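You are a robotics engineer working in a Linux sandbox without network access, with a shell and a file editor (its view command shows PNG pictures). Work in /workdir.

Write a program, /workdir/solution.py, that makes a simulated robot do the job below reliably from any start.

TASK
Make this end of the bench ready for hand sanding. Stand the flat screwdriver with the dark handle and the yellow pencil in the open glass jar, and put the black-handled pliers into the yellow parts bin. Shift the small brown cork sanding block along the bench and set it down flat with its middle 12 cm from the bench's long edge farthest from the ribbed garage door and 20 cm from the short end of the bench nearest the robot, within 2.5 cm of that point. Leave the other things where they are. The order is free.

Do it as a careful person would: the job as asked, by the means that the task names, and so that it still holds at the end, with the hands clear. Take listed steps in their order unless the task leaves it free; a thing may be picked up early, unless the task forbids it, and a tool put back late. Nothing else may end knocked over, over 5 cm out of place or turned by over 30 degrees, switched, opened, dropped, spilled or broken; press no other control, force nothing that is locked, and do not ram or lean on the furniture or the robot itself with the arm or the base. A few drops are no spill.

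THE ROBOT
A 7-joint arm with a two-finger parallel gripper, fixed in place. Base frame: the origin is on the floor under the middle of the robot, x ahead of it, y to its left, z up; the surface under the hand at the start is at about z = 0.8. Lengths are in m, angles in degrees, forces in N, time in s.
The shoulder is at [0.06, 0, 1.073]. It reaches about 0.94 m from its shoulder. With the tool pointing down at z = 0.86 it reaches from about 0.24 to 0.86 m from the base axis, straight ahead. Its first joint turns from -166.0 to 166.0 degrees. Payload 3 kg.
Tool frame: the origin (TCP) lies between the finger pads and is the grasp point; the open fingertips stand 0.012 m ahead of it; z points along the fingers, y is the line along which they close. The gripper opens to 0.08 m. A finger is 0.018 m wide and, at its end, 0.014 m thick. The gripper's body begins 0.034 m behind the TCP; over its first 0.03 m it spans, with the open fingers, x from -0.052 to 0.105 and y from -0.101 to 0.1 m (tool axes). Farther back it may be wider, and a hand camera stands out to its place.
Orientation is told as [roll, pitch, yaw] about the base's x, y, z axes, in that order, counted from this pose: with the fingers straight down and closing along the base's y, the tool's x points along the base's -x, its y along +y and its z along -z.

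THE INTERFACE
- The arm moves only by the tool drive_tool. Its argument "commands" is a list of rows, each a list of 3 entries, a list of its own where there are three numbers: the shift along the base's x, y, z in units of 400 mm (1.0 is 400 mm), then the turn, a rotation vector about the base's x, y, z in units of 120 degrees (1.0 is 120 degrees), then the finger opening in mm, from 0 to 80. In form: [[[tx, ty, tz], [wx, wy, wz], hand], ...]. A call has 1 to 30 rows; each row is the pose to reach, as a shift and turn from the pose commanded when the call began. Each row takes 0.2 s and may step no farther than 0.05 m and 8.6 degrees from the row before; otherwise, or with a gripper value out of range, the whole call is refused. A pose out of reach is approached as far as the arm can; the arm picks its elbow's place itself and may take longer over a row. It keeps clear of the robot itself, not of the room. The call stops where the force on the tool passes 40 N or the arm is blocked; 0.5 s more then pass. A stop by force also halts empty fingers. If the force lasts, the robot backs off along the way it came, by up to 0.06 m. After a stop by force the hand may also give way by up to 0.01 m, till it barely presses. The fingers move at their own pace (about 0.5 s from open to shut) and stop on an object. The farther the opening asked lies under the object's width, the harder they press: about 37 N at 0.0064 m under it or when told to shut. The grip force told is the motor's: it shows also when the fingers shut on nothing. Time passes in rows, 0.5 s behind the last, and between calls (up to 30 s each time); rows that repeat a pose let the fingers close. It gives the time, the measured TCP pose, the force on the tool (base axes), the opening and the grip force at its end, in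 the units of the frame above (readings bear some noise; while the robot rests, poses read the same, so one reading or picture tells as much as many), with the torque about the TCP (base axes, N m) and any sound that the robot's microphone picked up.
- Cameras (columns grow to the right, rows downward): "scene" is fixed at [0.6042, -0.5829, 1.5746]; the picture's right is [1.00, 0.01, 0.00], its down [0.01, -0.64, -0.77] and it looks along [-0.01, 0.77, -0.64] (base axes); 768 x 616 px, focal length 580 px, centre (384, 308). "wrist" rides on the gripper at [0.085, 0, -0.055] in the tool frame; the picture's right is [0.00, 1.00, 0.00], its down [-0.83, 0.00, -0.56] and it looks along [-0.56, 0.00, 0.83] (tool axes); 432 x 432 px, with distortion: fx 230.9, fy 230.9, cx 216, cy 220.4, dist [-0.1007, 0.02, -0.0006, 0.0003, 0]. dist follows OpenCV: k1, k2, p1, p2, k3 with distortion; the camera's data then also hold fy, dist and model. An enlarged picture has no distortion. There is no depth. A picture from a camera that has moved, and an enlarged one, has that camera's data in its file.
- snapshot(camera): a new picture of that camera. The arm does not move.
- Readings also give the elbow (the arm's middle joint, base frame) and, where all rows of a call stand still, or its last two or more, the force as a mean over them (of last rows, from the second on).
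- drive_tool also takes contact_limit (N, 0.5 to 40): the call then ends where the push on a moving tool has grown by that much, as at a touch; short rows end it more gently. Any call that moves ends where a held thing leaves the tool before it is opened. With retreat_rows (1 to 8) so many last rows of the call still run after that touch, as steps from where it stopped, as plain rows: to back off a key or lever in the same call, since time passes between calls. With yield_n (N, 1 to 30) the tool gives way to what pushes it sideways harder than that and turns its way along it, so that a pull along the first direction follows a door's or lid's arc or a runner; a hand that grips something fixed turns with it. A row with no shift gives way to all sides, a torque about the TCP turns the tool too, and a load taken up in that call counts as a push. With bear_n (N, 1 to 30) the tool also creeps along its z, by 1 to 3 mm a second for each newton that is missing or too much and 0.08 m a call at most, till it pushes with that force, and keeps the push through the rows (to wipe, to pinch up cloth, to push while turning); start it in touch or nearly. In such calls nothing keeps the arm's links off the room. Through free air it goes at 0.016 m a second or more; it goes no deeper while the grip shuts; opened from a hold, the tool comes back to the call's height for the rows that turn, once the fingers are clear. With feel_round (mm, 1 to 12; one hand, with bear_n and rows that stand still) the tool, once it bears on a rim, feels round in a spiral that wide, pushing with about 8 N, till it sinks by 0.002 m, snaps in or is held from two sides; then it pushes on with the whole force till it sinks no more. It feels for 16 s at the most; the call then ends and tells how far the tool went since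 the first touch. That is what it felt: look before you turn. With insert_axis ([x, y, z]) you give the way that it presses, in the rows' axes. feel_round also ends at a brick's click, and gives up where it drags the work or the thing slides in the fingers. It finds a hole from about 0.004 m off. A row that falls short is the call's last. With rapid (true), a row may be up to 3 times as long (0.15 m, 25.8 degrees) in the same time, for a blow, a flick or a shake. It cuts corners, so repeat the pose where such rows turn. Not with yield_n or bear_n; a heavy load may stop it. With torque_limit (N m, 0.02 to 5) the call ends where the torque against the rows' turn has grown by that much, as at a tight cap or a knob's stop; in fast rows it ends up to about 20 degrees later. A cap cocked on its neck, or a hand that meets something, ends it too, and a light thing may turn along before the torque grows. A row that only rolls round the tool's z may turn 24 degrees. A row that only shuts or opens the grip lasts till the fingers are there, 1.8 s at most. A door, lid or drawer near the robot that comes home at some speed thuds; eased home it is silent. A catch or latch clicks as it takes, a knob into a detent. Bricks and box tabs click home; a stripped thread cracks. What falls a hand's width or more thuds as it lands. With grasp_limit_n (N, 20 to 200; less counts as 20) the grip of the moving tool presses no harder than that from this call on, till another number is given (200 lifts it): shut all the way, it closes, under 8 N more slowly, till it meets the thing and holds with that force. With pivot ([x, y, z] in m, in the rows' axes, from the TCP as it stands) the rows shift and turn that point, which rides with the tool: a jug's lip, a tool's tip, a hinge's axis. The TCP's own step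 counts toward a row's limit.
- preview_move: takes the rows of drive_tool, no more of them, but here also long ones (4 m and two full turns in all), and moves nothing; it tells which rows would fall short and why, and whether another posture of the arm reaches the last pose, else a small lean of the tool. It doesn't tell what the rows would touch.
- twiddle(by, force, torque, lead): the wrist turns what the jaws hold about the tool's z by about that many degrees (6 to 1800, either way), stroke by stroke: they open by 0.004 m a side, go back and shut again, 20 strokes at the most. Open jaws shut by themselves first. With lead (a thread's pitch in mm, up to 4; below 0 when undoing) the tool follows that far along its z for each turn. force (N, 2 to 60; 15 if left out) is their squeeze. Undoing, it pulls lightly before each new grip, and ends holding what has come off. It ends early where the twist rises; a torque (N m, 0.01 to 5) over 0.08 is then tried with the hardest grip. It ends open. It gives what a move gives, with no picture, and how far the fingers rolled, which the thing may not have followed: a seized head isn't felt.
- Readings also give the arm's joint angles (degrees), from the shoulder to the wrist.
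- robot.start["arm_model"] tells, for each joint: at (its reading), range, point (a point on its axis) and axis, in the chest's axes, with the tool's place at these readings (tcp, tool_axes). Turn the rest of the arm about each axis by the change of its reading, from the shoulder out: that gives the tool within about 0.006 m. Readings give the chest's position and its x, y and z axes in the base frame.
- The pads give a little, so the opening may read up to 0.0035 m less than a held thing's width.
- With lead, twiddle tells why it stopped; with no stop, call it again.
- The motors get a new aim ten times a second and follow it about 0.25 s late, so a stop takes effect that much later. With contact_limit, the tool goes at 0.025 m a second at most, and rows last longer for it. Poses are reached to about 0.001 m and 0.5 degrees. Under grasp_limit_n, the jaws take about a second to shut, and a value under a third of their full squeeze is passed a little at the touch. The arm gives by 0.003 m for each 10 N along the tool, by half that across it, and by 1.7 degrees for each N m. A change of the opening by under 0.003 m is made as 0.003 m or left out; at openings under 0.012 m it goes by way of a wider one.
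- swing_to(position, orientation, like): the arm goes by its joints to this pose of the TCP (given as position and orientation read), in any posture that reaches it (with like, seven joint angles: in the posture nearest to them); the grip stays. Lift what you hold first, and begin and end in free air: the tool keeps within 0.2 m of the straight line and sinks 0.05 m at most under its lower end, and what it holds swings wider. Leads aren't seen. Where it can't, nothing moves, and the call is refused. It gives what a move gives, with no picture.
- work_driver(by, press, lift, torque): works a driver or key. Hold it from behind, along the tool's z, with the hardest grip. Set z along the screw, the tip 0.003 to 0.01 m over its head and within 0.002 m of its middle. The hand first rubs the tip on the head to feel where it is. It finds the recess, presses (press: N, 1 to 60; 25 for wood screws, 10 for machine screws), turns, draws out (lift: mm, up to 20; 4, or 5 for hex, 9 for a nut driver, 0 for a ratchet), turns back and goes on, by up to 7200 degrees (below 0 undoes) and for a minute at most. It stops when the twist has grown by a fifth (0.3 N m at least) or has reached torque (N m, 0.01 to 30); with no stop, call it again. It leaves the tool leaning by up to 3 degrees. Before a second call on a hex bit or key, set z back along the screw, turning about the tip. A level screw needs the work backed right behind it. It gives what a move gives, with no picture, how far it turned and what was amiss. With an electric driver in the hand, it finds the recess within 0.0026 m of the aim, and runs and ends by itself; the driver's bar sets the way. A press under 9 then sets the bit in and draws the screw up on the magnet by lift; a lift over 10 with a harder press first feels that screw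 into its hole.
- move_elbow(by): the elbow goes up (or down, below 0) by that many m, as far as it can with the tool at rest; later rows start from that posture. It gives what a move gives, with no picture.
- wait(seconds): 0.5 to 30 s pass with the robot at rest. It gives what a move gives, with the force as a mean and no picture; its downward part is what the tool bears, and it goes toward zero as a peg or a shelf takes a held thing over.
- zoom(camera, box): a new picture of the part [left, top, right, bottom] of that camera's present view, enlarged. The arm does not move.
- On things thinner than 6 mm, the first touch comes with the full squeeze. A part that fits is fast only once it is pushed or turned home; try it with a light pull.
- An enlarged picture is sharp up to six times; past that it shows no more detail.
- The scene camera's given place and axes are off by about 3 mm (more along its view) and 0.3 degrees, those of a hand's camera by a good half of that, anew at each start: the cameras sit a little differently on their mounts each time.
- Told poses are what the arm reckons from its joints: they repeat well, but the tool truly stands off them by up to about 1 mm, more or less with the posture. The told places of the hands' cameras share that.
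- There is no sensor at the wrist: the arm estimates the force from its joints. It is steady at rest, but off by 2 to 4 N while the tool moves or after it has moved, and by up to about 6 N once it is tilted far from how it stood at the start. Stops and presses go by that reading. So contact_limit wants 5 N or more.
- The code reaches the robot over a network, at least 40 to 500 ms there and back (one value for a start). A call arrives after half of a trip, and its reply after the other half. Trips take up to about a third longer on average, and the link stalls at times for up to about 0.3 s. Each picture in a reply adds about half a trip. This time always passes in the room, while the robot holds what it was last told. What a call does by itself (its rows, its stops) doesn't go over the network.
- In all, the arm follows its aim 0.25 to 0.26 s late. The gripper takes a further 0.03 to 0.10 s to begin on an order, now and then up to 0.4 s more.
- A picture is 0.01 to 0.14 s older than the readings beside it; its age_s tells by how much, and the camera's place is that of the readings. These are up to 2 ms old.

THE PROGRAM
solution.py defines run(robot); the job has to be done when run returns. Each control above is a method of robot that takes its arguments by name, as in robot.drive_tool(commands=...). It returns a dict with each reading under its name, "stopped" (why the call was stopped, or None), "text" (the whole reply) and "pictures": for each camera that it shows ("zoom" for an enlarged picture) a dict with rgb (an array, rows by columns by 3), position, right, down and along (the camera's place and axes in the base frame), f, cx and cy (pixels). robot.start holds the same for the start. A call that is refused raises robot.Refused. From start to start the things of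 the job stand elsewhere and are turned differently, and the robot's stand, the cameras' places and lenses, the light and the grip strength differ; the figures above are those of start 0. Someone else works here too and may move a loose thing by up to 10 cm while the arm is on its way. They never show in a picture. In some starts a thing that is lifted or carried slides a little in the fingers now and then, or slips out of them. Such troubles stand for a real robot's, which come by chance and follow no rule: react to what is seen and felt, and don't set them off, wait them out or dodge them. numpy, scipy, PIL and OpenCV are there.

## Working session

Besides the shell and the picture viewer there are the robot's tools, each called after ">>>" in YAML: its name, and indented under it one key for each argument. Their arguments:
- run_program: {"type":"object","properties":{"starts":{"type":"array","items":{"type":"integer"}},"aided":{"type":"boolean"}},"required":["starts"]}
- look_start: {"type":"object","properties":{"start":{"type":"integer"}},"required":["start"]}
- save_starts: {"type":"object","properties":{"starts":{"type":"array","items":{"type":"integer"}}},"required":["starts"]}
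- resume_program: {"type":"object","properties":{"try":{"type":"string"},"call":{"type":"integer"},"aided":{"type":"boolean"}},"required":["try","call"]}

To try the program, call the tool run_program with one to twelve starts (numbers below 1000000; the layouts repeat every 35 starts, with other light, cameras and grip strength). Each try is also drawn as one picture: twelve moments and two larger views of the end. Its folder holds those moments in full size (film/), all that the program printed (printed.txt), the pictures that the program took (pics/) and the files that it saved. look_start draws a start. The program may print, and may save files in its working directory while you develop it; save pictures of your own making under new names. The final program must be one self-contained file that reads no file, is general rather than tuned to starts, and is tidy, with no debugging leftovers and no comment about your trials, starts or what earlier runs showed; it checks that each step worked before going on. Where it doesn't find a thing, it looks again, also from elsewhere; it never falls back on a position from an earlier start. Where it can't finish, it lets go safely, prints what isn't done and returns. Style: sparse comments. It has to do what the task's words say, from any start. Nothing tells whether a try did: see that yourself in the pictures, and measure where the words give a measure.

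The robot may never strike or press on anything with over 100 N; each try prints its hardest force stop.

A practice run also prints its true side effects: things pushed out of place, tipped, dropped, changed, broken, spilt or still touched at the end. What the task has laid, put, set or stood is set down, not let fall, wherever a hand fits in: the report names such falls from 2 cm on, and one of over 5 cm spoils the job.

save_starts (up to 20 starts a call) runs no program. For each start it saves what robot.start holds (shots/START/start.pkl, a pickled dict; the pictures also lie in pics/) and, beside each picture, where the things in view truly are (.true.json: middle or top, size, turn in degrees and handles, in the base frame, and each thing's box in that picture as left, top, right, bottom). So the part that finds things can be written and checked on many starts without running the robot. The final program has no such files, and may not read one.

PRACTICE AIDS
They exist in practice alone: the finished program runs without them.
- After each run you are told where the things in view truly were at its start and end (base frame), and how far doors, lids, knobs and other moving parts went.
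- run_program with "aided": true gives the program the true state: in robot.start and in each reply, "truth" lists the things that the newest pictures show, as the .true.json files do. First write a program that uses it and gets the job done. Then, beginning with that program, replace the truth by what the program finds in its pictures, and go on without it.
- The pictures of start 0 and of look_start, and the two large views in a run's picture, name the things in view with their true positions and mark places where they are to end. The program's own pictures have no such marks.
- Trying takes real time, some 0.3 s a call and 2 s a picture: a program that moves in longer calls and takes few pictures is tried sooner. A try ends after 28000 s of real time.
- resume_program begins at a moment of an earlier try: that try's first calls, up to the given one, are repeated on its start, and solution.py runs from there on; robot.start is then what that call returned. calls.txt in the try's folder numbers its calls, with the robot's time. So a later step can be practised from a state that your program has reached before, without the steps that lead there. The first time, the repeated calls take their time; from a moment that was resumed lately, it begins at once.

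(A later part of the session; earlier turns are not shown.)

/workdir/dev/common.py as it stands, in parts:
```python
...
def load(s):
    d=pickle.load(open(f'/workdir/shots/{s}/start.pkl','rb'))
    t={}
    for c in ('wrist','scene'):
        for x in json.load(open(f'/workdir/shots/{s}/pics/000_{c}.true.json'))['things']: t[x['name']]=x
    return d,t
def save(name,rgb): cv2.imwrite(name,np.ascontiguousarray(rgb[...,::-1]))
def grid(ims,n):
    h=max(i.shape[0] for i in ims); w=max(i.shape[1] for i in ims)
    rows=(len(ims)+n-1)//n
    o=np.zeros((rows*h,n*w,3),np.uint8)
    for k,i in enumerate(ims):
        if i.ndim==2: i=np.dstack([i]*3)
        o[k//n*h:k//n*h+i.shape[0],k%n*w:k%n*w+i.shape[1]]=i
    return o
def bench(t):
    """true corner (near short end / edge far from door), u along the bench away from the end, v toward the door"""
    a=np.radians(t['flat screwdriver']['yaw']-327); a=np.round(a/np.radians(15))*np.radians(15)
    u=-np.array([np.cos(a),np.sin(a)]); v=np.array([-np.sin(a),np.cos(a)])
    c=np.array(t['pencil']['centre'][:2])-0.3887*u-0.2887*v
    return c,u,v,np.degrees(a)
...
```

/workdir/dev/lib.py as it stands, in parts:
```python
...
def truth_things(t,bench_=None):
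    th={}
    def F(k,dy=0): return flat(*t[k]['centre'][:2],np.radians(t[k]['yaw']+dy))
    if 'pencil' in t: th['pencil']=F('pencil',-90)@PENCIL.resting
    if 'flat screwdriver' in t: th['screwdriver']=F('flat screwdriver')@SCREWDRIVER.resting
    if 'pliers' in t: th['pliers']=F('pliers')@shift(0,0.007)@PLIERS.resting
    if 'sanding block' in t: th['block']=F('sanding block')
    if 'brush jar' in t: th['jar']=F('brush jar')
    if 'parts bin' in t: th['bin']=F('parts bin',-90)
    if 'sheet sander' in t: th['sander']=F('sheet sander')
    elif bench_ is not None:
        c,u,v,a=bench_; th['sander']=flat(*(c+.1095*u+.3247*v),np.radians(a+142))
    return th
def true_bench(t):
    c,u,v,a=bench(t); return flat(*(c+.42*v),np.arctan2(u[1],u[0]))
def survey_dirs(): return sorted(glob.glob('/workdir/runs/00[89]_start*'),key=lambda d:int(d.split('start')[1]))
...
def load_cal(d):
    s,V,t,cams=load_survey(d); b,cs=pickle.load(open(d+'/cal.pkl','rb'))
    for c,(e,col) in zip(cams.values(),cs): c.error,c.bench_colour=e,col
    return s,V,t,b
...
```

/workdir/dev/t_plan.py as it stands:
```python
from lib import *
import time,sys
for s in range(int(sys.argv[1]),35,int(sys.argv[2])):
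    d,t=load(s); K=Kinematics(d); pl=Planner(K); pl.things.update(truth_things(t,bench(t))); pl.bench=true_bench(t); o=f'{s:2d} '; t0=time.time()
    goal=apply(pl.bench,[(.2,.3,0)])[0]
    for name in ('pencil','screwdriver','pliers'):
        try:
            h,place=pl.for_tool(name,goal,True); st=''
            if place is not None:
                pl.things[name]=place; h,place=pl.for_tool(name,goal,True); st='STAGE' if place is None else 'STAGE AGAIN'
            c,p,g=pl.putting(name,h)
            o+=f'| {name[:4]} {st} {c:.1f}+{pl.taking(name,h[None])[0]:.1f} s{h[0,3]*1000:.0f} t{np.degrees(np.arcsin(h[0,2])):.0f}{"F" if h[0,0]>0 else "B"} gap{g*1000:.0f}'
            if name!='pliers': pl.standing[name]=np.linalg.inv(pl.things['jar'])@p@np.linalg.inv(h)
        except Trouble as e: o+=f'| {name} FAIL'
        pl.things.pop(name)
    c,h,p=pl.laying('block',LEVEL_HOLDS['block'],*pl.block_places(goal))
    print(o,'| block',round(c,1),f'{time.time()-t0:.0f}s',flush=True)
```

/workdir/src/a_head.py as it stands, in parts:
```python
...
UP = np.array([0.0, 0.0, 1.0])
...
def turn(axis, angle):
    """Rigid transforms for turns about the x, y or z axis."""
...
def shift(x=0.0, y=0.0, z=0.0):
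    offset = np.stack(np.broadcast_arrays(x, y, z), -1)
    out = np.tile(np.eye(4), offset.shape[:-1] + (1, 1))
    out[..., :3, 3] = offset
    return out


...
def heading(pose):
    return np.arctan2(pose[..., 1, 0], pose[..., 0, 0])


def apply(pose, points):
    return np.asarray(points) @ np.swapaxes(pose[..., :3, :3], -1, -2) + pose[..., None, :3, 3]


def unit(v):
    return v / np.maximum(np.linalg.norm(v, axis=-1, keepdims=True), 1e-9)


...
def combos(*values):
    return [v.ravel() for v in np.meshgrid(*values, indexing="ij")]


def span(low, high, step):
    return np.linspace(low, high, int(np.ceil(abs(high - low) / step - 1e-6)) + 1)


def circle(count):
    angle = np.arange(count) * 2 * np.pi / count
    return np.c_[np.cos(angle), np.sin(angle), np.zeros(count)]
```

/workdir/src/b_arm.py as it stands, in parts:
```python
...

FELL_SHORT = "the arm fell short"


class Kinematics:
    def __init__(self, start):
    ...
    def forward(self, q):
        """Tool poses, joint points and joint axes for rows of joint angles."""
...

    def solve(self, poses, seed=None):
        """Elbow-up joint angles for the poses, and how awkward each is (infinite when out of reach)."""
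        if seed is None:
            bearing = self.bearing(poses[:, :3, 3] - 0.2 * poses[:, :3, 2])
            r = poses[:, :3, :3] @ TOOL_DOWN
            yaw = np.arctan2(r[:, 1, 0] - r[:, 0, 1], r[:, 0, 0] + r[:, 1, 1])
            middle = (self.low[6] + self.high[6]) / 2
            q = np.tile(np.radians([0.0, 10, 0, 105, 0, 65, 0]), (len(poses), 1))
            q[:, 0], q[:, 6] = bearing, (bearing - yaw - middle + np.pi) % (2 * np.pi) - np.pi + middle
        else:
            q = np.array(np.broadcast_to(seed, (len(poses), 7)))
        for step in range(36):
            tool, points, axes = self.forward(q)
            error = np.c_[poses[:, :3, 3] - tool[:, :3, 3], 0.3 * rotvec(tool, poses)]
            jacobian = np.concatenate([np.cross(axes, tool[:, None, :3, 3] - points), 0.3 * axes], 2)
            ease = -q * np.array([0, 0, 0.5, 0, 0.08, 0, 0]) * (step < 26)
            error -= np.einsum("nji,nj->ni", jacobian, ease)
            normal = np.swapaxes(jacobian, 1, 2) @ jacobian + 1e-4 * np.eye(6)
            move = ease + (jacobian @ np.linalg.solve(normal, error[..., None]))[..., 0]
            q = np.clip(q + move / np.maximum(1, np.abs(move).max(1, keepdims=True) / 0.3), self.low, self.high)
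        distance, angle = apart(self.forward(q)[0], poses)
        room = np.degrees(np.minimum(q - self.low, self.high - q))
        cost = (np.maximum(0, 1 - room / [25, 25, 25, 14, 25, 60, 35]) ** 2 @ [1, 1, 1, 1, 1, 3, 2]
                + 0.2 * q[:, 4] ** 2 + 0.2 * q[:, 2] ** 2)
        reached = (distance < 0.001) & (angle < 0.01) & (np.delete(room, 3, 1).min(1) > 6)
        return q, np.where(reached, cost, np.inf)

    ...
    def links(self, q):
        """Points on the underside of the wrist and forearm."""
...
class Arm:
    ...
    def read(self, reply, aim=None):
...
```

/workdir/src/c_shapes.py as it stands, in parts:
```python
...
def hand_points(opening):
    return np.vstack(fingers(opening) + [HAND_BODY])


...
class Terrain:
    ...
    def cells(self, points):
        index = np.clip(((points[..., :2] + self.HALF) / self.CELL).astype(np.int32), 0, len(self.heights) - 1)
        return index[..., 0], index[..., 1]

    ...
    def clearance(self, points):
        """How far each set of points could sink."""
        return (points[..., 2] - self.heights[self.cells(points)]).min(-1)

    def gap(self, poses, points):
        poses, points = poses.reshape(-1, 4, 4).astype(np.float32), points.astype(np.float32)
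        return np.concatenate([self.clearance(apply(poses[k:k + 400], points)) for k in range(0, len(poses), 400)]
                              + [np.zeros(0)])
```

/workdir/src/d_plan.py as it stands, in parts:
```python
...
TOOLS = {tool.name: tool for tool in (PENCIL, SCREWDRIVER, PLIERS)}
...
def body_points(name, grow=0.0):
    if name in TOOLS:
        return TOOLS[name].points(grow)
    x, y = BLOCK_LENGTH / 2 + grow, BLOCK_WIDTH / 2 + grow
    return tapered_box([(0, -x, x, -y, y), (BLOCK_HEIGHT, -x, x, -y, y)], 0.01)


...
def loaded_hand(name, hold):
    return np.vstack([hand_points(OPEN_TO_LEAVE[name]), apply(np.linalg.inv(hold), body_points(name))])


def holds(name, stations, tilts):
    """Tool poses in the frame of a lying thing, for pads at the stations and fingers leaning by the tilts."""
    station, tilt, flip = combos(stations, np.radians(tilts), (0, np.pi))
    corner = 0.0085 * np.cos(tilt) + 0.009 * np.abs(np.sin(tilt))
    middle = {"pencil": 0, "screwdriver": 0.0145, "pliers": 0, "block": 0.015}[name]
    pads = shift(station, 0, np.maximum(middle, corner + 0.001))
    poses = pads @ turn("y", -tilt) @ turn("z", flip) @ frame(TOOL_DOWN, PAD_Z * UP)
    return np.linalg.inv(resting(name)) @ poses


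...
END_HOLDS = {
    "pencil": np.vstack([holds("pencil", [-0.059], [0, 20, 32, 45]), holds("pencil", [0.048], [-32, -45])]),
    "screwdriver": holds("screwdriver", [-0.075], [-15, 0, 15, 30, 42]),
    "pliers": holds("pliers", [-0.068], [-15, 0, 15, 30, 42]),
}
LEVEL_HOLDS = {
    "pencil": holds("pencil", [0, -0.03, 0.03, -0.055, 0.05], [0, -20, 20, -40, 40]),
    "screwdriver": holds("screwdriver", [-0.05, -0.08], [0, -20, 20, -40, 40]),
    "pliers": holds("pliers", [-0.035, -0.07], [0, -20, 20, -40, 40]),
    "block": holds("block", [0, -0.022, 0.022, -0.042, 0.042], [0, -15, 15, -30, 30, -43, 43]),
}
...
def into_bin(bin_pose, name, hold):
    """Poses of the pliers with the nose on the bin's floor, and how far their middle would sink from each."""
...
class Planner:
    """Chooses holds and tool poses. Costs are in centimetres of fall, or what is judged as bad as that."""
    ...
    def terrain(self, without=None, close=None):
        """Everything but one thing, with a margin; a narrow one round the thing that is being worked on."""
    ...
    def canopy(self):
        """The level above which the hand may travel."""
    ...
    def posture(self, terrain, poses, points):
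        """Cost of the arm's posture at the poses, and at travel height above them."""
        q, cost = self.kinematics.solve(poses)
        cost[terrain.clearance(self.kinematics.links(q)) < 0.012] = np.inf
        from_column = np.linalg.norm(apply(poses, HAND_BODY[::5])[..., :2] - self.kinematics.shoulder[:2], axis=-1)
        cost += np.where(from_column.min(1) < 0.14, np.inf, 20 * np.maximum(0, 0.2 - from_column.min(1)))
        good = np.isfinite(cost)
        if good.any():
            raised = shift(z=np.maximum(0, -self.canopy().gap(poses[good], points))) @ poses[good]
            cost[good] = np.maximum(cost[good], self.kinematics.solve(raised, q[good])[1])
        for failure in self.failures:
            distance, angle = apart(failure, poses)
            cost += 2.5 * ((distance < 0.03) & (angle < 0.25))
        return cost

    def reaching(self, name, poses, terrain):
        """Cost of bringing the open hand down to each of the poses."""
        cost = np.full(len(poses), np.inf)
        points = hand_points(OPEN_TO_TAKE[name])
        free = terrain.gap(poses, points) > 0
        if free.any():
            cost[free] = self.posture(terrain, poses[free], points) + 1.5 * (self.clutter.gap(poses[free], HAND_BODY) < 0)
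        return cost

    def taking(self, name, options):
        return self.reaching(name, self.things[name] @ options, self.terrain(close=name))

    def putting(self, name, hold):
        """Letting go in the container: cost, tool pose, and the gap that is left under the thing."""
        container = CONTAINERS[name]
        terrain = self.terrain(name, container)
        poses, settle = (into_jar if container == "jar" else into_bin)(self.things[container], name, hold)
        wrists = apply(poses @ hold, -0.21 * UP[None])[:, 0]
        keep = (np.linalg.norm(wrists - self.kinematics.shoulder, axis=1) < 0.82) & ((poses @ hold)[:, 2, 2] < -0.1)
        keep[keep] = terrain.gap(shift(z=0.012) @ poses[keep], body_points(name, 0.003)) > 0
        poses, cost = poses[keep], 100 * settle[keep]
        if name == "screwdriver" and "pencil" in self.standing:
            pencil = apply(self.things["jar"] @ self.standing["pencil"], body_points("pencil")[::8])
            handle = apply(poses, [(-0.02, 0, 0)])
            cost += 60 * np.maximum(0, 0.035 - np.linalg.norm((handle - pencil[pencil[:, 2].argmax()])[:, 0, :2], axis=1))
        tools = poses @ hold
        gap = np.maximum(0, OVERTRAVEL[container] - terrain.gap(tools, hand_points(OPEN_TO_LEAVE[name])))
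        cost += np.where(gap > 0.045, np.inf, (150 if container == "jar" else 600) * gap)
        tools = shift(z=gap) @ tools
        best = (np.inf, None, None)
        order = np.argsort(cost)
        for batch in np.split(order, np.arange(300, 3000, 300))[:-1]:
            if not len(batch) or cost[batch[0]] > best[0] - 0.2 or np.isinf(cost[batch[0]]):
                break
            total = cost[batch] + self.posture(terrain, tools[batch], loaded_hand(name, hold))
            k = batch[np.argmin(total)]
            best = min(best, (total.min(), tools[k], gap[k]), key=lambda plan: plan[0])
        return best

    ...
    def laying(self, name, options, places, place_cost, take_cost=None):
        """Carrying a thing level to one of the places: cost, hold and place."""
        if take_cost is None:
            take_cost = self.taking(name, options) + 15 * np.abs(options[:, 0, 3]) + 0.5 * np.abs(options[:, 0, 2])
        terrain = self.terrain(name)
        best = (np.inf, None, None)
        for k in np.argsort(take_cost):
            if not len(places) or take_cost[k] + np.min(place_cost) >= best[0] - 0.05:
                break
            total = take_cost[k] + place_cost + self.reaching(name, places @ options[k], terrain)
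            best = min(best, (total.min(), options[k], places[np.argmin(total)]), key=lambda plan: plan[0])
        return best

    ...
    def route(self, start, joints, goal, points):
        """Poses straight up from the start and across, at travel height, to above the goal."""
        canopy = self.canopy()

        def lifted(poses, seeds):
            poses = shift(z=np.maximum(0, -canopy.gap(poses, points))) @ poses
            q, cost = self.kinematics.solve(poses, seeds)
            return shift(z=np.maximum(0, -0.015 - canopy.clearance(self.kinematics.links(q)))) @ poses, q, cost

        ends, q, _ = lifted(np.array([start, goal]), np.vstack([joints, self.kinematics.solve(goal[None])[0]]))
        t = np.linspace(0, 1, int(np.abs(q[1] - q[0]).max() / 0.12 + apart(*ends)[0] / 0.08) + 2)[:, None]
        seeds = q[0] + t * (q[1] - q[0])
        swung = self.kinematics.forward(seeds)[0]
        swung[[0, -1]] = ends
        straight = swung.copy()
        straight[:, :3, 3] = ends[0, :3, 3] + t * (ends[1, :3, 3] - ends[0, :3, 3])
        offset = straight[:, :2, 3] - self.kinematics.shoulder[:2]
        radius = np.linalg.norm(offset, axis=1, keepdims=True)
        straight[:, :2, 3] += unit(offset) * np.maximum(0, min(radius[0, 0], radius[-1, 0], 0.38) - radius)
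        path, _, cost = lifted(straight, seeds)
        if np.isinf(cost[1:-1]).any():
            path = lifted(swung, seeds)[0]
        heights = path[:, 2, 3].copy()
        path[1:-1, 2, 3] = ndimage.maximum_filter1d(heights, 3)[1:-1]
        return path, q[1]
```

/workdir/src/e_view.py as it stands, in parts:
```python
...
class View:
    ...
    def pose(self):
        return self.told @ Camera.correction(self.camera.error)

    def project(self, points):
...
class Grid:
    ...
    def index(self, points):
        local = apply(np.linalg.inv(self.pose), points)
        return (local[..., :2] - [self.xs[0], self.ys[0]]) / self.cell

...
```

View /workdir/v_fail.png

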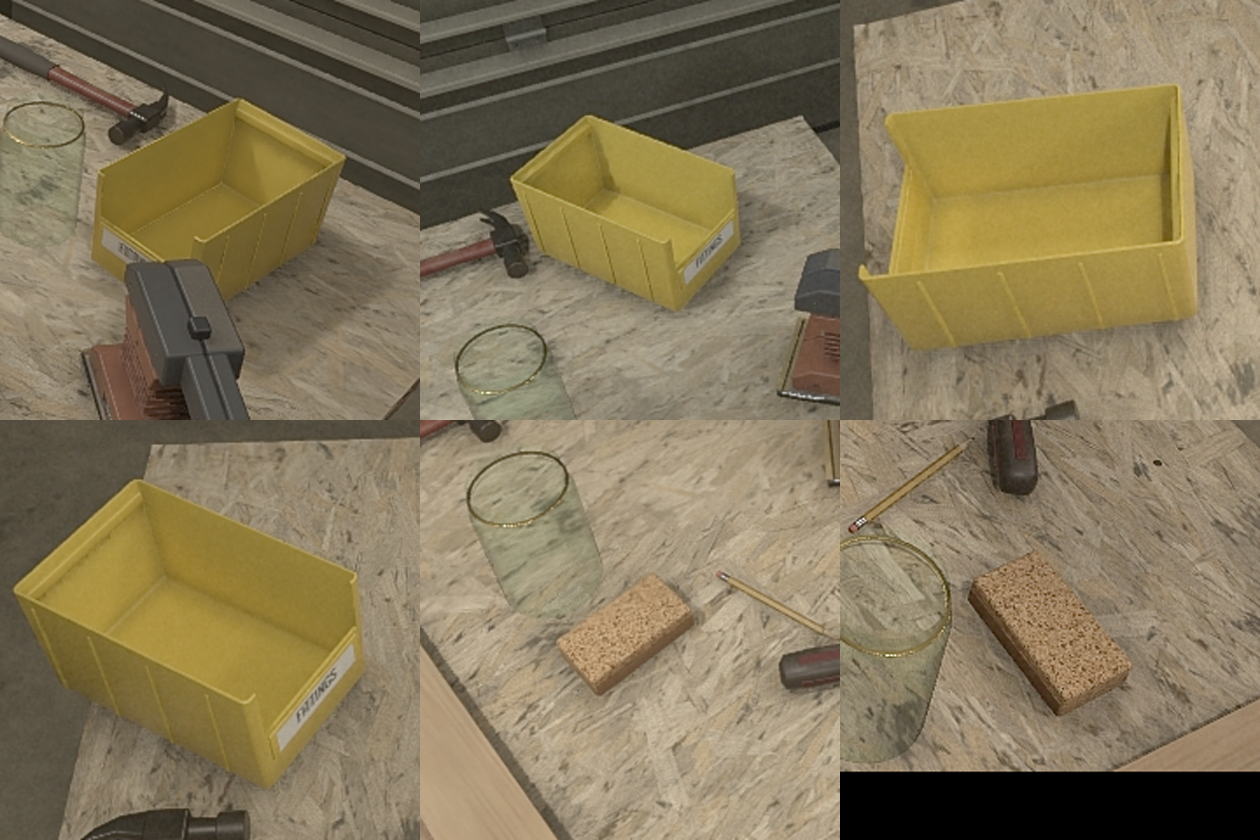

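```bash
cd /workdir/dev && cat > t_q.py <<'E'
from lib import *
import sys
for s in (4,31,34,14,1):
    d,t=load(s); K=Kinematics(d); pl=Planner(K); th=truth_things(t,bench(t)); pl.things.update(th); pl.bench=true_bench(t)
    for n in TOOLS: pl.things.pop(n)
    B=th['block']; print(s,'jar in block frame',apply(np.linalg.inv(B),th['jar'][None,:3,3]).round(3),'shoulder',apply(np.linalg.inv(B),K.shoulder[None]).round(2))
    H=holds('block',[0,-.022,.022,-.042,.042,-.048,.048],[0,-15,15,-30,30,-43,43])
    for yaw in (0,-10,10,-18,18):
        HH=shift(*H[:,:3,3].T)@turn('z',np.radians(yaw))@shift(*-H[:,:3,3].T)@H
        P=B@HH; q,c=K.solve(P); ter=pl.terrain('block'); free=ter.gap(P,hand_points(.08))>0
        cc=pl.reaching('block',P,ter)
        print('  yaw',yaw,'reach',np.isfinite(c).sum(),'free',free.sum(),'both',(free&np.isfinite(c)).sum(),'full',np.isfinite(cc).sum(),cc.min().round(1))
E
python t_q.py
```

```text
4 jar in block frame [[-0.012  0.112  0.   ]] shoulder [[ 0.73 -0.3   0.27]]
  yaw 0 reach 27 free 4 both 1 full 0 inf
  yaw -10 reach 42 free 11 both 9 full 4 0.0
  yaw 10 reach 26 free 2 both 0 full 0 inf
  yaw -18 reach 50 free 13 both 13 full 4 0.0
  yaw 18 reach 38 free 8 both 0 full 0 inf
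31 jar in block frame [[0.019 0.152 0.   ]] shoulder [[ 0.82 -0.17  0.27]]
  yaw 0 reach 30 free 20 both 3 full 1 0.2
  yaw -10 reach 38 free 20 both 9 full 7 0.0
  yaw 10 reach 20 free 23 both 0 full 0 inf
  yaw -18 reach 38 free 31 both 17 full 17 0.0
  yaw 18 reach 18 free 29 both 0 full 0 inf
34 jar in block frame [[-0.029  0.096  0.   ]] shoulder [[ 0.21 -0.51  0.27]]
  yaw 0 reach 74 free 10 both 10 full 10 0.1
  yaw -10 reach 70 free 13 both 13 full 13 0.1
  yaw 10 reach 77 free 4 both 4 full 4 0.2
  yaw -18 reach 70 free 15 both 15 full 15 0.0
  yaw 18 reach 77 free 0 both 0 full 0 inf
14 jar in block frame [[0.064 0.163 0.   ]] shoulder [[ 0.14 -0.44  0.27]]
  yaw 0 reach 76 free 77 both 62 full 62 0.0
  yaw -10 reach 72 free 82 both 63 full 63 0.0
  yaw 10 reach 77 free 49 both 35 full 35 0.0
  yaw -18 reach 73 free 70 both 55 full 53 0.0
  yaw 18 reach 77 free 51 both 37 full 37 0.0
1 jar in block frame [[0.036 0.159 0.   ]] shoulder [[-0.2  -0.49  0.27]]
  yaw 0 reach 84 free 35 both 30 full 30 0.0
  yaw -10 reach 83 free 49 both 44 full 44 0.0
  yaw 10 reach 84 free 35 both 28 full 28 0.0
  yaw -18 reach 80 free 54 both 48 full 48 0.0
  yaw 18 reach 84 free 43 both 36 full 36 0.0
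```

```bash
cd /workdir && python - <<'E'
import re
p='src/b_arm.py'; s=open(p).read()
s=s.replace('''    def solve(self, poses, seed=None):
''','''    def stretch(self, poses):
        """The least distance from shoulder to wrist that each pose takes."""
        offset = self.shoulder - poses[..., :3, 3] + WRIST_BEHIND_TOOL * poses[..., :3, 2]
        along = (offset * poses[..., :3, 2]).sum(-1)
        return np.hypot(along, np.linalg.norm(np.cross(offset, poses[..., :3, 2]), axis=-1) - WRIST_OFF_AXIS)

    def raised(self, poses, heights):
        """The poses higher up, and drawn in where that would overstretch the arm."""
        limit = np.maximum(self.stretch(poses), EASY_STRETCH)
        poses = shift(z=heights) @ poses
        inward = unit((self.shoulder - poses[..., :3, 3]) * [1, 1, 0])
        for _ in range(3):
            poses[..., :3, 3] += inward * np.maximum(0, self.stretch(poses) - limit)[..., None]
        return poses

    def solve(self, poses, seed=None):
''')
s=s.replace('''FELL_SHORT = "the arm fell short"
''','''FELL_SHORT = "the arm fell short"
WRIST_BEHIND_TOOL, WRIST_OFF_AXIS = 0.21, 0.088
EASY_STRETCH, FULL_STRETCH = 0.7, 0.711
''')
open(p,'w').write(s)

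p='src/d_plan.py'; s=open(p).read()
s=s.replace('''def holds(name, stations, tilts):
    """Tool poses in the frame of a lying thing, for pads at the stations and fingers leaning by the tilts."""
    station, tilt, flip = combos(stations, np.radians(tilts), (0, np.pi))''','''def holds(name, stations, tilts, skews=(0,)):
    """Tool poses in the frame of a lying thing, for pads at the stations and fingers leaning by the tilts."""
    station, tilt, skew, flip = combos(stations, np.radians(tilts), np.radians(skews), (0, np.pi))''')
s=s.replace('poses = pads @ turn("y", -tilt)','poses = pads @ turn("z", skew) @ turn("y", -tilt)')
s=s.replace('[0, -15, 15, -30, 30, -43, 43]),','[0, -15, 15, -30, 30, -43, 43], [0, -9, 9, -16, 16]),')
old=s[s.index('        good = np.isfinite(cost)\n        if good.any():'):s.index('        for failure in self.failures:')]
new='''        good = np.isfinite(cost)
        if good.any():
            lift = np.maximum(0, -self.canopy().gap(poses[good], points))
            top = self.kinematics.raised(poses[good], lift)
            drawn = np.linalg.norm((top - poses[good])[:, :2, 3], axis=1)
            way = self.kinematics.raised(poses[good][drawn > 0], span(0.15, 1, 0.15)[:, None] * lift[drawn > 0])
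            drawn[drawn > 0] += np.where(terrain.gap(way, points).reshape(len(way), -1).min(0) < 0, np.inf, 0)
            cost[good] = np.maximum(cost[good], self.kinematics.solve(top, q[good])[1]) + 10 * drawn
'''
s=s.replace(old,new)
s=s.replace('''        wrists = apply(poses @ hold, -0.21 * UP[None])[:, 0]
        keep = (np.linalg.norm(wrists - self.kinematics.shoulder, axis=1) < 0.82) & ((poses @ hold)[:, 2, 2] < -0.1)
''','''        keep = (self.kinematics.stretch(poses @ hold) < FULL_STRETCH) & ((poses @ hold)[:, 2, 2] < -0.1)
''')
s=s.replace('''        free = terrain.gap(poses, points) > 0
        if free.any():''','''        free = self.kinematics.stretch(poses) < FULL_STRETCH
        free[free] = terrain.gap(poses[free], points) > 0
        if free.any():''')
s=s.replace('''            take_cost = self.taking(name, options) + 15 * np.abs(options[:, 0, 3]) + 0.5 * np.abs(options[:, 0, 2])''',
'''            take_cost = self.taking(name, options) + np.abs(options[:, 0, 1:]) @ [6, 0.5, 15]''')
s=s.replace('''            poses = shift(z=np.maximum(0, -canopy.gap(poses, points))) @ poses
            q, cost = self.kinematics.solve(poses, seeds)
            return shift(z=np.maximum(0, -0.015 - canopy.clearance(self.kinematics.links(q)))) @ poses, q, cost
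''','''            for _ in range(2):
                poses = self.kinematics.raised(poses, np.maximum(0, -canopy.gap(poses, points)))
            q, cost = self.kinematics.solve(poses, seeds)
            low_links = np.maximum(0, -0.015 - canopy.clearance(self.kinematics.links(q)))
            return self.kinematics.raised(poses, low_links), q, cost
''')
s=s.replace('''        heights = path[:, 2, 3].copy()
        path[1:-1, 2, 3] = ndimage.maximum_filter1d(heights, 3)[1:-1]
''','''        heights = path[:, 2, 3]
        path[1:-1] = self.kinematics.raised(path, ndimage.maximum_filter1d(heights, 3) - heights)[1:-1]
''')
open(p,'w').write(s)
E
cd dev; python - <<'E'
from lib import *
d,t=load(0); K=Kinematics(d)
q=np.radians([[0,20,0,a,0,80,0] for a in (44,50,58,90)]); T,P,A=K.forward(q); print(K.stretch(T),np.linalg.norm(P[:,5]-K.shoulder,axis=1))
E
(python t_plan.py 0 2 > /tmp/p0.txt & python t_plan.py 1 2 > /tmp/p1.txt; wait); sort -n /tmp/p0.txt /tmp/p1.txt
```

```text
[0.71180608 0.70538468 0.69384686 0.61505527] [0.71130433 0.7047431  0.6930216  0.61354465]
 0 | penc STAGE 1.4+0.0 s-61 t45F gap4| scre  1.5+0.1 s-76 t18F gap0| pliers FAIL | block 0.1 7s
 1 | penc STAGE 1.4+0.1 s-61 t45F gap4| scre  1.5+0.0 s-75 t3F gap0| plie STAGE 11.4+0.0 s-69 t15B gap2 | block 0.2 7s
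 2 | penc STAGE 1.4+0.1 s-61 t45F gap4| scre  1.1+0.0 s-77 t33F gap0| plie STAGE 7.8+0.2 s-70 t42F gap0 | block 0.2 10s
 3 | penc STAGE 1.4+0.1 s-61 t45F gap4| scre  1.2+0.2 s-77 t33F gap0| plie  10.1+0.0 s-68 t0F gap0 | block 0.3 8s
 4 | penc STAGE 1.7+0.1 s-61 t45F gap4| scre  1.4+0.0 s-77 t33F gap0| plie  5.9+0.0 s-70 t30B gap0 | block 1.8 8s
 5 | penc  4.1+0.0 s-60 t20F gap21| scre  1.2+0.0 s-77 t33F gap0| plie  6.8+0.8 s-69 t15F gap0 | block 0.1 7s
 6 | penc STAGE 4.0+0.0 s-61 t32B gap16| scre  3.0+0.0 s-75 t3F gap0| pliers FAIL | block 0.0 5s
 7 | penc  4.0+0.0 s-60 t20F gap21| scre  1.2+0.0 s-77 t33F gap0| plie STAGE 6.1+0.0 s-70 t42F gap0 | block 0.3 8s
 8 | penc  2.7+0.0 s-61 t32F gap12| scre  1.5+0.0 s-76 t18F gap0| plie  5.9+0.0 s-70 t30F gap0 | block 0.1 7s
 9 | penc STAGE 1.4+0.1 s-61 t45F gap4| scre  1.4+0.0 s-76 t18F gap0| plie  20.2+0.0 s-68 t0B gap17 | block 0.1 6s
10 | penc STAGE 1.4+0.1 s-61 t45F gap4| scre  1.2+0.2 s-77 t33F gap0| plie  8.2+0.0 s-68 t0B gap0 | block 0.2 8s
11 | penc STAGE 1.4+0.1 s-61 t45F gap4| scre  1.2+0.1 s-76 t18F gap0| plie  5.9+0.0 s-70 t30B gap0 | block 0.1 9s
12 | penc  4.0+0.0 s-60 t20F gap21| scre  1.5+0.0 s-76 t18F gap0| plie  7.2+0.1 s-69 t15F gap0 | block 0.1 5s
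13 | penc STAGE 1.4+0.1 s-61 t45F gap4| scre  1.2+0.1 s-77 t33F gap0| plie  8.1+0.0 s-68 t0F gap0 | block 0.0 9s
14 | penc STAGE 1.4+0.1 s-61 t45F gap4| scre  1.3+0.0 s-76 t18F gap0| plie  8.1+0.0 s-68 t0F gap0 | block 0.1 10s
15 | penc  4.1+0.0 s-60 t20F gap21| scre  1.4+0.0 s-77 t33F gap0| plie STAGE 7.7+0.1 s-69 t15F gap0 | block 0.2 9s
16 | penc STAGE 1.4+0.2 s-61 t45F gap4| scre  1.6+0.1 s-75 t3F gap0| pliers FAIL | block 0.3 9s
17 | penc STAGE 1.4+0.0 s-61 t45F gap4| scre  1.3+0.0 s-77 t33F gap0| plie STAGE 6.0+0.1 s-70 t42F gap0 | block 0.1 12s
18 | penc STAGE 1.4+0.1 s-61 t45F gap4| scre  1.4+0.1 s-76 t18F gap0| plie  8.2+0.0 s-69 t15F gap0 | block 0.3 8s
19 | penc  4.0+0.0 s-60 t20F gap21| scre  1.4+0.0 s-77 t33F gap0| plie  6.3+0.0 s-70 t30F gap0 | block 0.2 5s
20 | penc STAGE 1.4+0.1 s-61 t45F gap4| scre  1.3+0.0 s-76 t18F gap0| plie  6.9+0.0 s-69 t15F gap0 | block 0.1 7s
21 | penc  2.7+0.0 s-61 t32F gap12| scre  1.4+0.0 s-76 t18F gap0| plie  8.7+0.3 s-70 t30F gap0 | block 0.3 7s
22 | penc STAGE 1.4+0.0 s-61 t45F gap4| scre  1.7+0.0 s-75 t3F gap0| plie  5.9+0.0 s-70 t42F gap0 | block 0.1 8s
23 | penc STAGE 1.4+0.1 s-61 t45F gap4| scre  1.1+0.1 s-77 t33F gap0| plie  6.1+0.0 s-70 t30B gap0 | block 0.1 8s
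24 | penc  4.0+0.0 s-60 t20F gap21| scre  1.3+0.1 s-76 t18F gap0| plie  8.2+0.0 s-68 t0F gap0 | block 0.1 5s
25 | penc  2.6+0.0 s-61 t32F gap12| scre  1.4+0.0 s-77 t33F gap0| plie STAGE 8.3+0.1 s-69 t15B gap0 | block 0.1 8s
26 | penc STAGE 1.5+0.0 s-61 t45F gap4| scre  1.3+0.0 s-77 t33B gap0| pliers FAIL | block 0.2 7s
27 | penc  4.0+0.3 s-60 t20F gap21| scre  1.5+0.0 s-76 t18B gap0| plie STAGE 8.2+0.0 s-69 t15B gap0 | block 0.0 8s
28 | penc  2.9+0.0 s-61 t32F gap12| scre  1.3+0.0 s-77 t33F gap0| plie  8.4+0.0 s-69 t15F gap0 | block 0.2 5s
29 | penc STAGE 1.6+0.1 s-61 t45F gap4| scre  1.5+0.0 s-76 t18F gap0| plie STAGE 6.0+0.1 s-70 t30F gap0 | block 0.1 11s
30 | penc  1.4+0.1 s-61 t45F gap4| scre  1.1+0.0 s-77 t33B gap0| plie  5.9+0.2 s-70 t30F gap0 | block 0.0 8s
31 | penc STAGE 1.9+0.2 s-61 t45F gap4| scre  1.5+0.0 s-76 t18B gap0| plie  6.0+0.0 s-70 t30B gap0 | block 2.1 9s
32 | penc  4.0+0.0 s-60 t20F gap21| scre  1.4+0.0 s-76 t18F gap0| plie STAGE 7.7+0.1 s-69 t15B gap0 | block 0.3 8s
33 | penc  5.1+0.0 s-60 t20F gap23| scre  2.0+0.0 s-76 t18B gap0| plie  5.9+0.0 s-70 t42F gap0 | block 0.4 5s
34 | penc STAGE 1.4+0.4 s-61 t45F gap4| scre  1.2+0.0 s-77 t33F gap0| plie  7.8+0.2 s-69 t15B gap0 | block 0.9 9s
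```

```bash
cd /workdir/dev && cat > t_r.py <<'E'
from lib import *
import sys
for s in (0,6,16,26):
    d,t=load(s); K=Kinematics(d); pl=Planner(K); th=truth_things(t,bench(t)); pl.things.update(th); pl.bench=true_bench(t)
    if s==0: print(np.degrees(K.low),np.degrees(K.high))
    ter=pl.terrain('pliers','bin')
    for hold in END_HOLDS['pliers']:
        poses,settle=into_bin(th['bin'],'pliers',hold); T=poses@hold
        k=(K.stretch(T)<FULL_STRETCH)&(T[:,2,2]<-.1); a=k.sum()
        k[k]=ter.gap(shift(z=.012)@poses[k],body_points('pliers',.003))>0; b=k.sum()
        k[k]=ter.gap(T[k],hand_points(.066))>.005; c=k.sum()
        o=''
        if c:
            q,co=K.solve(T[k]); cl=ter.clearance(K.links(q)); po=pl.posture(ter,T[k],loaded_hand('pliers',hold))
            o=f'ik {np.isfinite(co).sum()} links {(np.isfinite(co)&(cl>.012)).sum()} post {np.isfinite(po).sum()} minsettle {settle[k].min():.3f}'
        print(s,f't{np.degrees(np.arcsin(hold[0,2])):.0f}{"F" if hold[0,0]>0 else "B"}',a,b,c,o)
E
python t_r.py
```

```text
[-164.  -99. -164.   44. -164.  -33. -209.] [164.  99. 164. 174. 164. 179. 119.]
0 t-15B 1376 360 0 
0 t-15F 1376 360 0 
0 t0B 1629 320 47 ik 28 links 9 post 9 minsettle 0.079
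0 t0F 1629 320 14 ik 8 links 2 post 2 minsettle 0.079
0 t15B 2219 248 166 ik 110 links 48 post 48 minsettle 0.072
0 t15F 2219 248 8 ik 5 links 1 post 1 minsettle 0.082
0 t30B 3029 163 98 ik 71 links 71 post 65 minsettle 0.080
0 t30F 3029 163 35 ik 31 links 31 post 31 minsettle 0.080
0 t42B 3741 157 42 ik 32 links 32 post 32 minsettle 0.087
0 t42F 3741 157 40 ik 38 links 38 post 38 minsettle 0.087
6 t-15B 1580 400 1 ik 0 links 0 post 0 minsettle 0.086
6 t-15F 1580 400 1 ik 0 links 0 post 0 minsettle 0.086
6 t0B 1823 343 82 ik 61 links 18 post 18 minsettle 0.079
6 t0F 1823 343 23 ik 20 links 6 post 6 minsettle 0.079
6 t15B 2424 266 183 ik 126 links 74 post 74 minsettle 0.072
6 t15F 2424 266 12 ik 9 links 4 post 4 minsettle 0.082
6 t30B 3219 189 113 ik 75 links 75 post 68 minsettle 0.080
6 t30F 3219 189 48 ik 42 links 42 post 42 minsettle 0.080
6 t42B 3924 203 49 ik 37 links 37 post 36 minsettle 0.060
6 t42F 3924 203 49 ik 49 links 49 post 49 minsettle 0.060
16 t-15B 1188 312 0 
16 t-15F 1188 312 0 
16 t0B 1429 279 63 ik 43 links 24 post 24 minsettle 0.079
16 t0F 1429 279 11 ik 4 links 2 post 2 minsettle 0.079
16 t15B 1984 213 150 ik 100 links 83 post 81 minsettle 0.079
16 t15F 1984 213 1 ik 0 links 0 post 0 minsettle 0.089
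16 t30B 2784 126 81 ik 55 links 55 post 52 minsettle 0.083
16 t30F 2784 126 22 ik 22 links 22 post 22 minsettle 0.083
16 t42B 3522 112 30 ik 21 links 21 post 19 minsettle 0.088
16 t42F 3522 112 30 ik 29 links 29 post 27 minsettle 0.088
26 t-15B 1917 618 0 
26 t-15F 1917 618 0 
26 t0B 2299 599 115 ik 81 links 53 post 50 minsettle 0.079
26 t0F 2299 599 26 ik 15 links 10 post 10 minsettle 0.079
26 t15B 3167 504 308 ik 206 links 205 post 203 minsettle 0.072
26 t15F 3167 504 15 ik 14 links 14 post 14 minsettle 0.079
26 t30B 4138 337 219 ik 160 links 160 post 151 minsettle 0.075
26 t30F 4138 337 139 ik 129 links 129 post 129 minsettle 0.075
26 t42B 4745 195 91 ik 72 links 72 post 72 minsettle 0.075
26 t42F 4745 195 91 ik 86 links 86 post 86 minsettle 0.075
```

```bash
cd /workdir/dev && cat > t_r.py <<'E'
from lib import *
import sys
np.set_printoptions(linewidth=200,precision=1,suppress=True)
for s in (0,6,16,26,1,9):
    d,t=load(s); K=Kinematics(d); pl=Planner(K); th=truth_things(t,bench(t)); pl.things.update(th); pl.bench=true_bench(t)
    pl.things.pop('pencil'); pl.things.pop('screwdriver')
    print(s,'in bench',apply(np.linalg.inv(pl.bench),th['pliers'][None,:3,3])*100,np.degrees(heading(np.linalg.inv(pl.bench)@th['pliers'])).round())
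    print('  put',np.array([pl.putting('pliers',h)[0] for h in END_HOLDS['pliers']]))
    print('  take',pl.taking('pliers',END_HOLDS['pliers']))
    print('  level',pl.taking('pliers',LEVEL_HOLDS['pliers']))
E
python t_r.py
```

```text
0 in bench [[ 6.4 27.3  0.7]] 5.0
  put [21.9 16.1  9.3  9.9  8.1  9.9  8.8  8.8  9.2  9.2]
  take [inf inf inf inf inf inf inf inf inf inf]
  level [inf inf inf inf inf inf inf inf inf inf inf inf inf inf inf inf inf inf inf inf]
6 in bench [[10.9 27.3  0.7]] -7.0
  put [12.2 13.4  9.1  9.2  8.   9.3  8.6  8.8  6.4  6.4]
  take [inf inf inf inf inf inf inf inf inf inf]
  level [inf inf inf inf inf inf inf inf inf inf inf inf inf inf inf inf inf inf inf inf]
16 in bench [[ 6.4 28.8  0.7]] -16.0
  put [12.6 15.7  8.5  9.4  8.2 16.7  8.8  8.8  9.3  9.2]
  take [inf inf inf inf inf inf inf inf inf inf]
  level [inf inf inf inf inf inf inf inf inf inf inf inf inf inf inf inf inf inf inf inf]
26 in bench [[12.3 28.1  0.7]] -0.0
  put [11.9 13.1  8.1  9.2  8.2  8.4  8.5  8.7  8.7  8.7]
  take [inf inf inf inf inf inf inf inf inf inf]
  level [inf inf inf inf inf inf inf inf inf inf inf inf inf inf inf inf inf inf inf inf]
1 in bench [[ 8.9 36.2  0.7]] -21.0
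  put [30.7  inf 29.   inf  9.2 27.5  9.3  9.3 10.  10. ]
  take [ 0.  0.  0.  0. inf inf inf inf inf inf]
  level [0.  0.  0.  0.  inf inf 0.2 inf inf inf 0.  0.  0.  0.  inf inf 0.2 inf inf inf]
9 in bench [[20.1 38.1  0.7]] 178.0
  put [29.9  inf 20.2  inf  inf 29.8  inf  inf  inf  inf]
  take [0.  0.  0.  0.  0.3 0.3 inf 0.5 inf 0.6]
  level [0.  0.  0.  0.  0.7 0.4 0.  inf inf 0.6 0.  0.  0.  0.  1.1 0.4 0.  inf inf 0.6]
```

```bash
cd /workdir/dev && cat > t_r.py <<'E'
from lib import *
import sys
np.set_printoptions(linewidth=200,precision=3,suppress=True)
for s in (0,6):
    d,t=load(s); K=Kinematics(d); pl=Planner(K); th=truth_things(t,bench(t)); pl.things.update(th); pl.bench=true_bench(t)
    ter=pl.terrain(close='pliers'); P=th['pliers']@END_HOLDS['pliers']; H=hand_points(.076)
    print(ter.gap(P,H),K.solve(P)[1])
    W=apply(P[2],H); g=W[:,2]-ter.heights[ter.cells(W)]; print(H[g<0][:5],W[g<0][:5],ter.heights[ter.cells(W)][g<0][:5])
    print(apply(np.linalg.inv(th['sander']),W[g<0][:5]))
E
python t_r.py
```

```text
[-0.134 -0.134 -0.137 -0.137 -0.137 -0.137 -0.137 -0.137 -0.133 -0.133] [0.006 0.006 0.    0.    0.163 0.16    inf   inf   inf   inf]
[[ 0.003 -0.053  0.012]
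 [ 0.009 -0.048  0.012]
 [ 0.009 -0.053  0.012]
 [ 0.003 -0.053  0.006]
 [ 0.009 -0.048  0.006]] [[ 0.805 -0.161  0.801]
 [ 0.806 -0.168  0.801]
 [ 0.809 -0.164  0.801]
 [ 0.805 -0.161  0.807]
 [ 0.806 -0.168  0.807]] [0.938 0.938 0.938 0.938 0.938]
[[-0.162  0.025  0.001]
 [-0.17   0.024  0.001]
 [-0.166  0.021  0.001]
 [-0.162  0.025  0.007]
 [-0.169  0.024  0.007]]
[-0.13  -0.13  -0.126 -0.126 -0.124 -0.124 -0.122 -0.122 -0.119 -0.119] [0.    0.133 0.181 0.392 1.645 1.695   inf   inf   inf   inf]
[[-0.019 -0.1   -0.034]
 [-0.011 -0.1   -0.034]
 [-0.011 -0.091 -0.034]
 [-0.004 -0.1   -0.034]
 [-0.004 -0.091 -0.034]] [[0.24  0.368 0.847]
 [0.239 0.36  0.847]
 [0.231 0.362 0.847]
 [0.238 0.353 0.847]
 [0.23  0.354 0.847]] [0.973 0.973 0.973 0.973 0.973]
[[-0.101  0.029  0.047]
 [-0.107  0.025  0.047]
 [-0.112  0.032  0.047]
 [-0.114  0.021  0.047]
 [-0.118  0.028  0.047]]
```

```bash
cd /workdir/dev && cat > t_s.py <<'E'
from lib import *
ims=[]
for d in survey_dirs():
    s=int(d.split('start')[1])
    if s not in (0,6): continue
    s,V,t,b=load_cal(d); th=truth_things(t,bench(t)); S=th['sander']; c=apply(S,[(-.13,0,.06)])[0]
    for v in V:
        p=v.project(c[None])[0]
        if not np.isfinite(p).all() or (p<30).any() or (p>v.size-30).any(): continue
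        h=.2*v.focal/np.linalg.norm(c-v.pose[:3,3]); k=210/h; M=np.array([[k,0,210-k*p[0]],[0,k,210-k*p[1]]])
        im=cv2.warpAffine((255*np.clip(v.rgb/200,0,1)**.7).astype(np.uint8),M,(420,420),flags=cv2.INTER_CUBIC)
        for x in (-.05,-.1,-.15,-.2):
          for z,col in ((.13,(255,0,0)),(.165,(0,255,255)),(0,(0,255,0))):
            q=(v.project(apply(S,[(x,0,z)]))[0]-p)*k+210
            if np.isfinite(q).all(): cv2.circle(im,tuple(int(a) for a in q),2,col,-1)
        ims.append(im)
save('../v_s.png',grid(ims[:9],3))
E
python t_s.py
```

```text
(no output)
```

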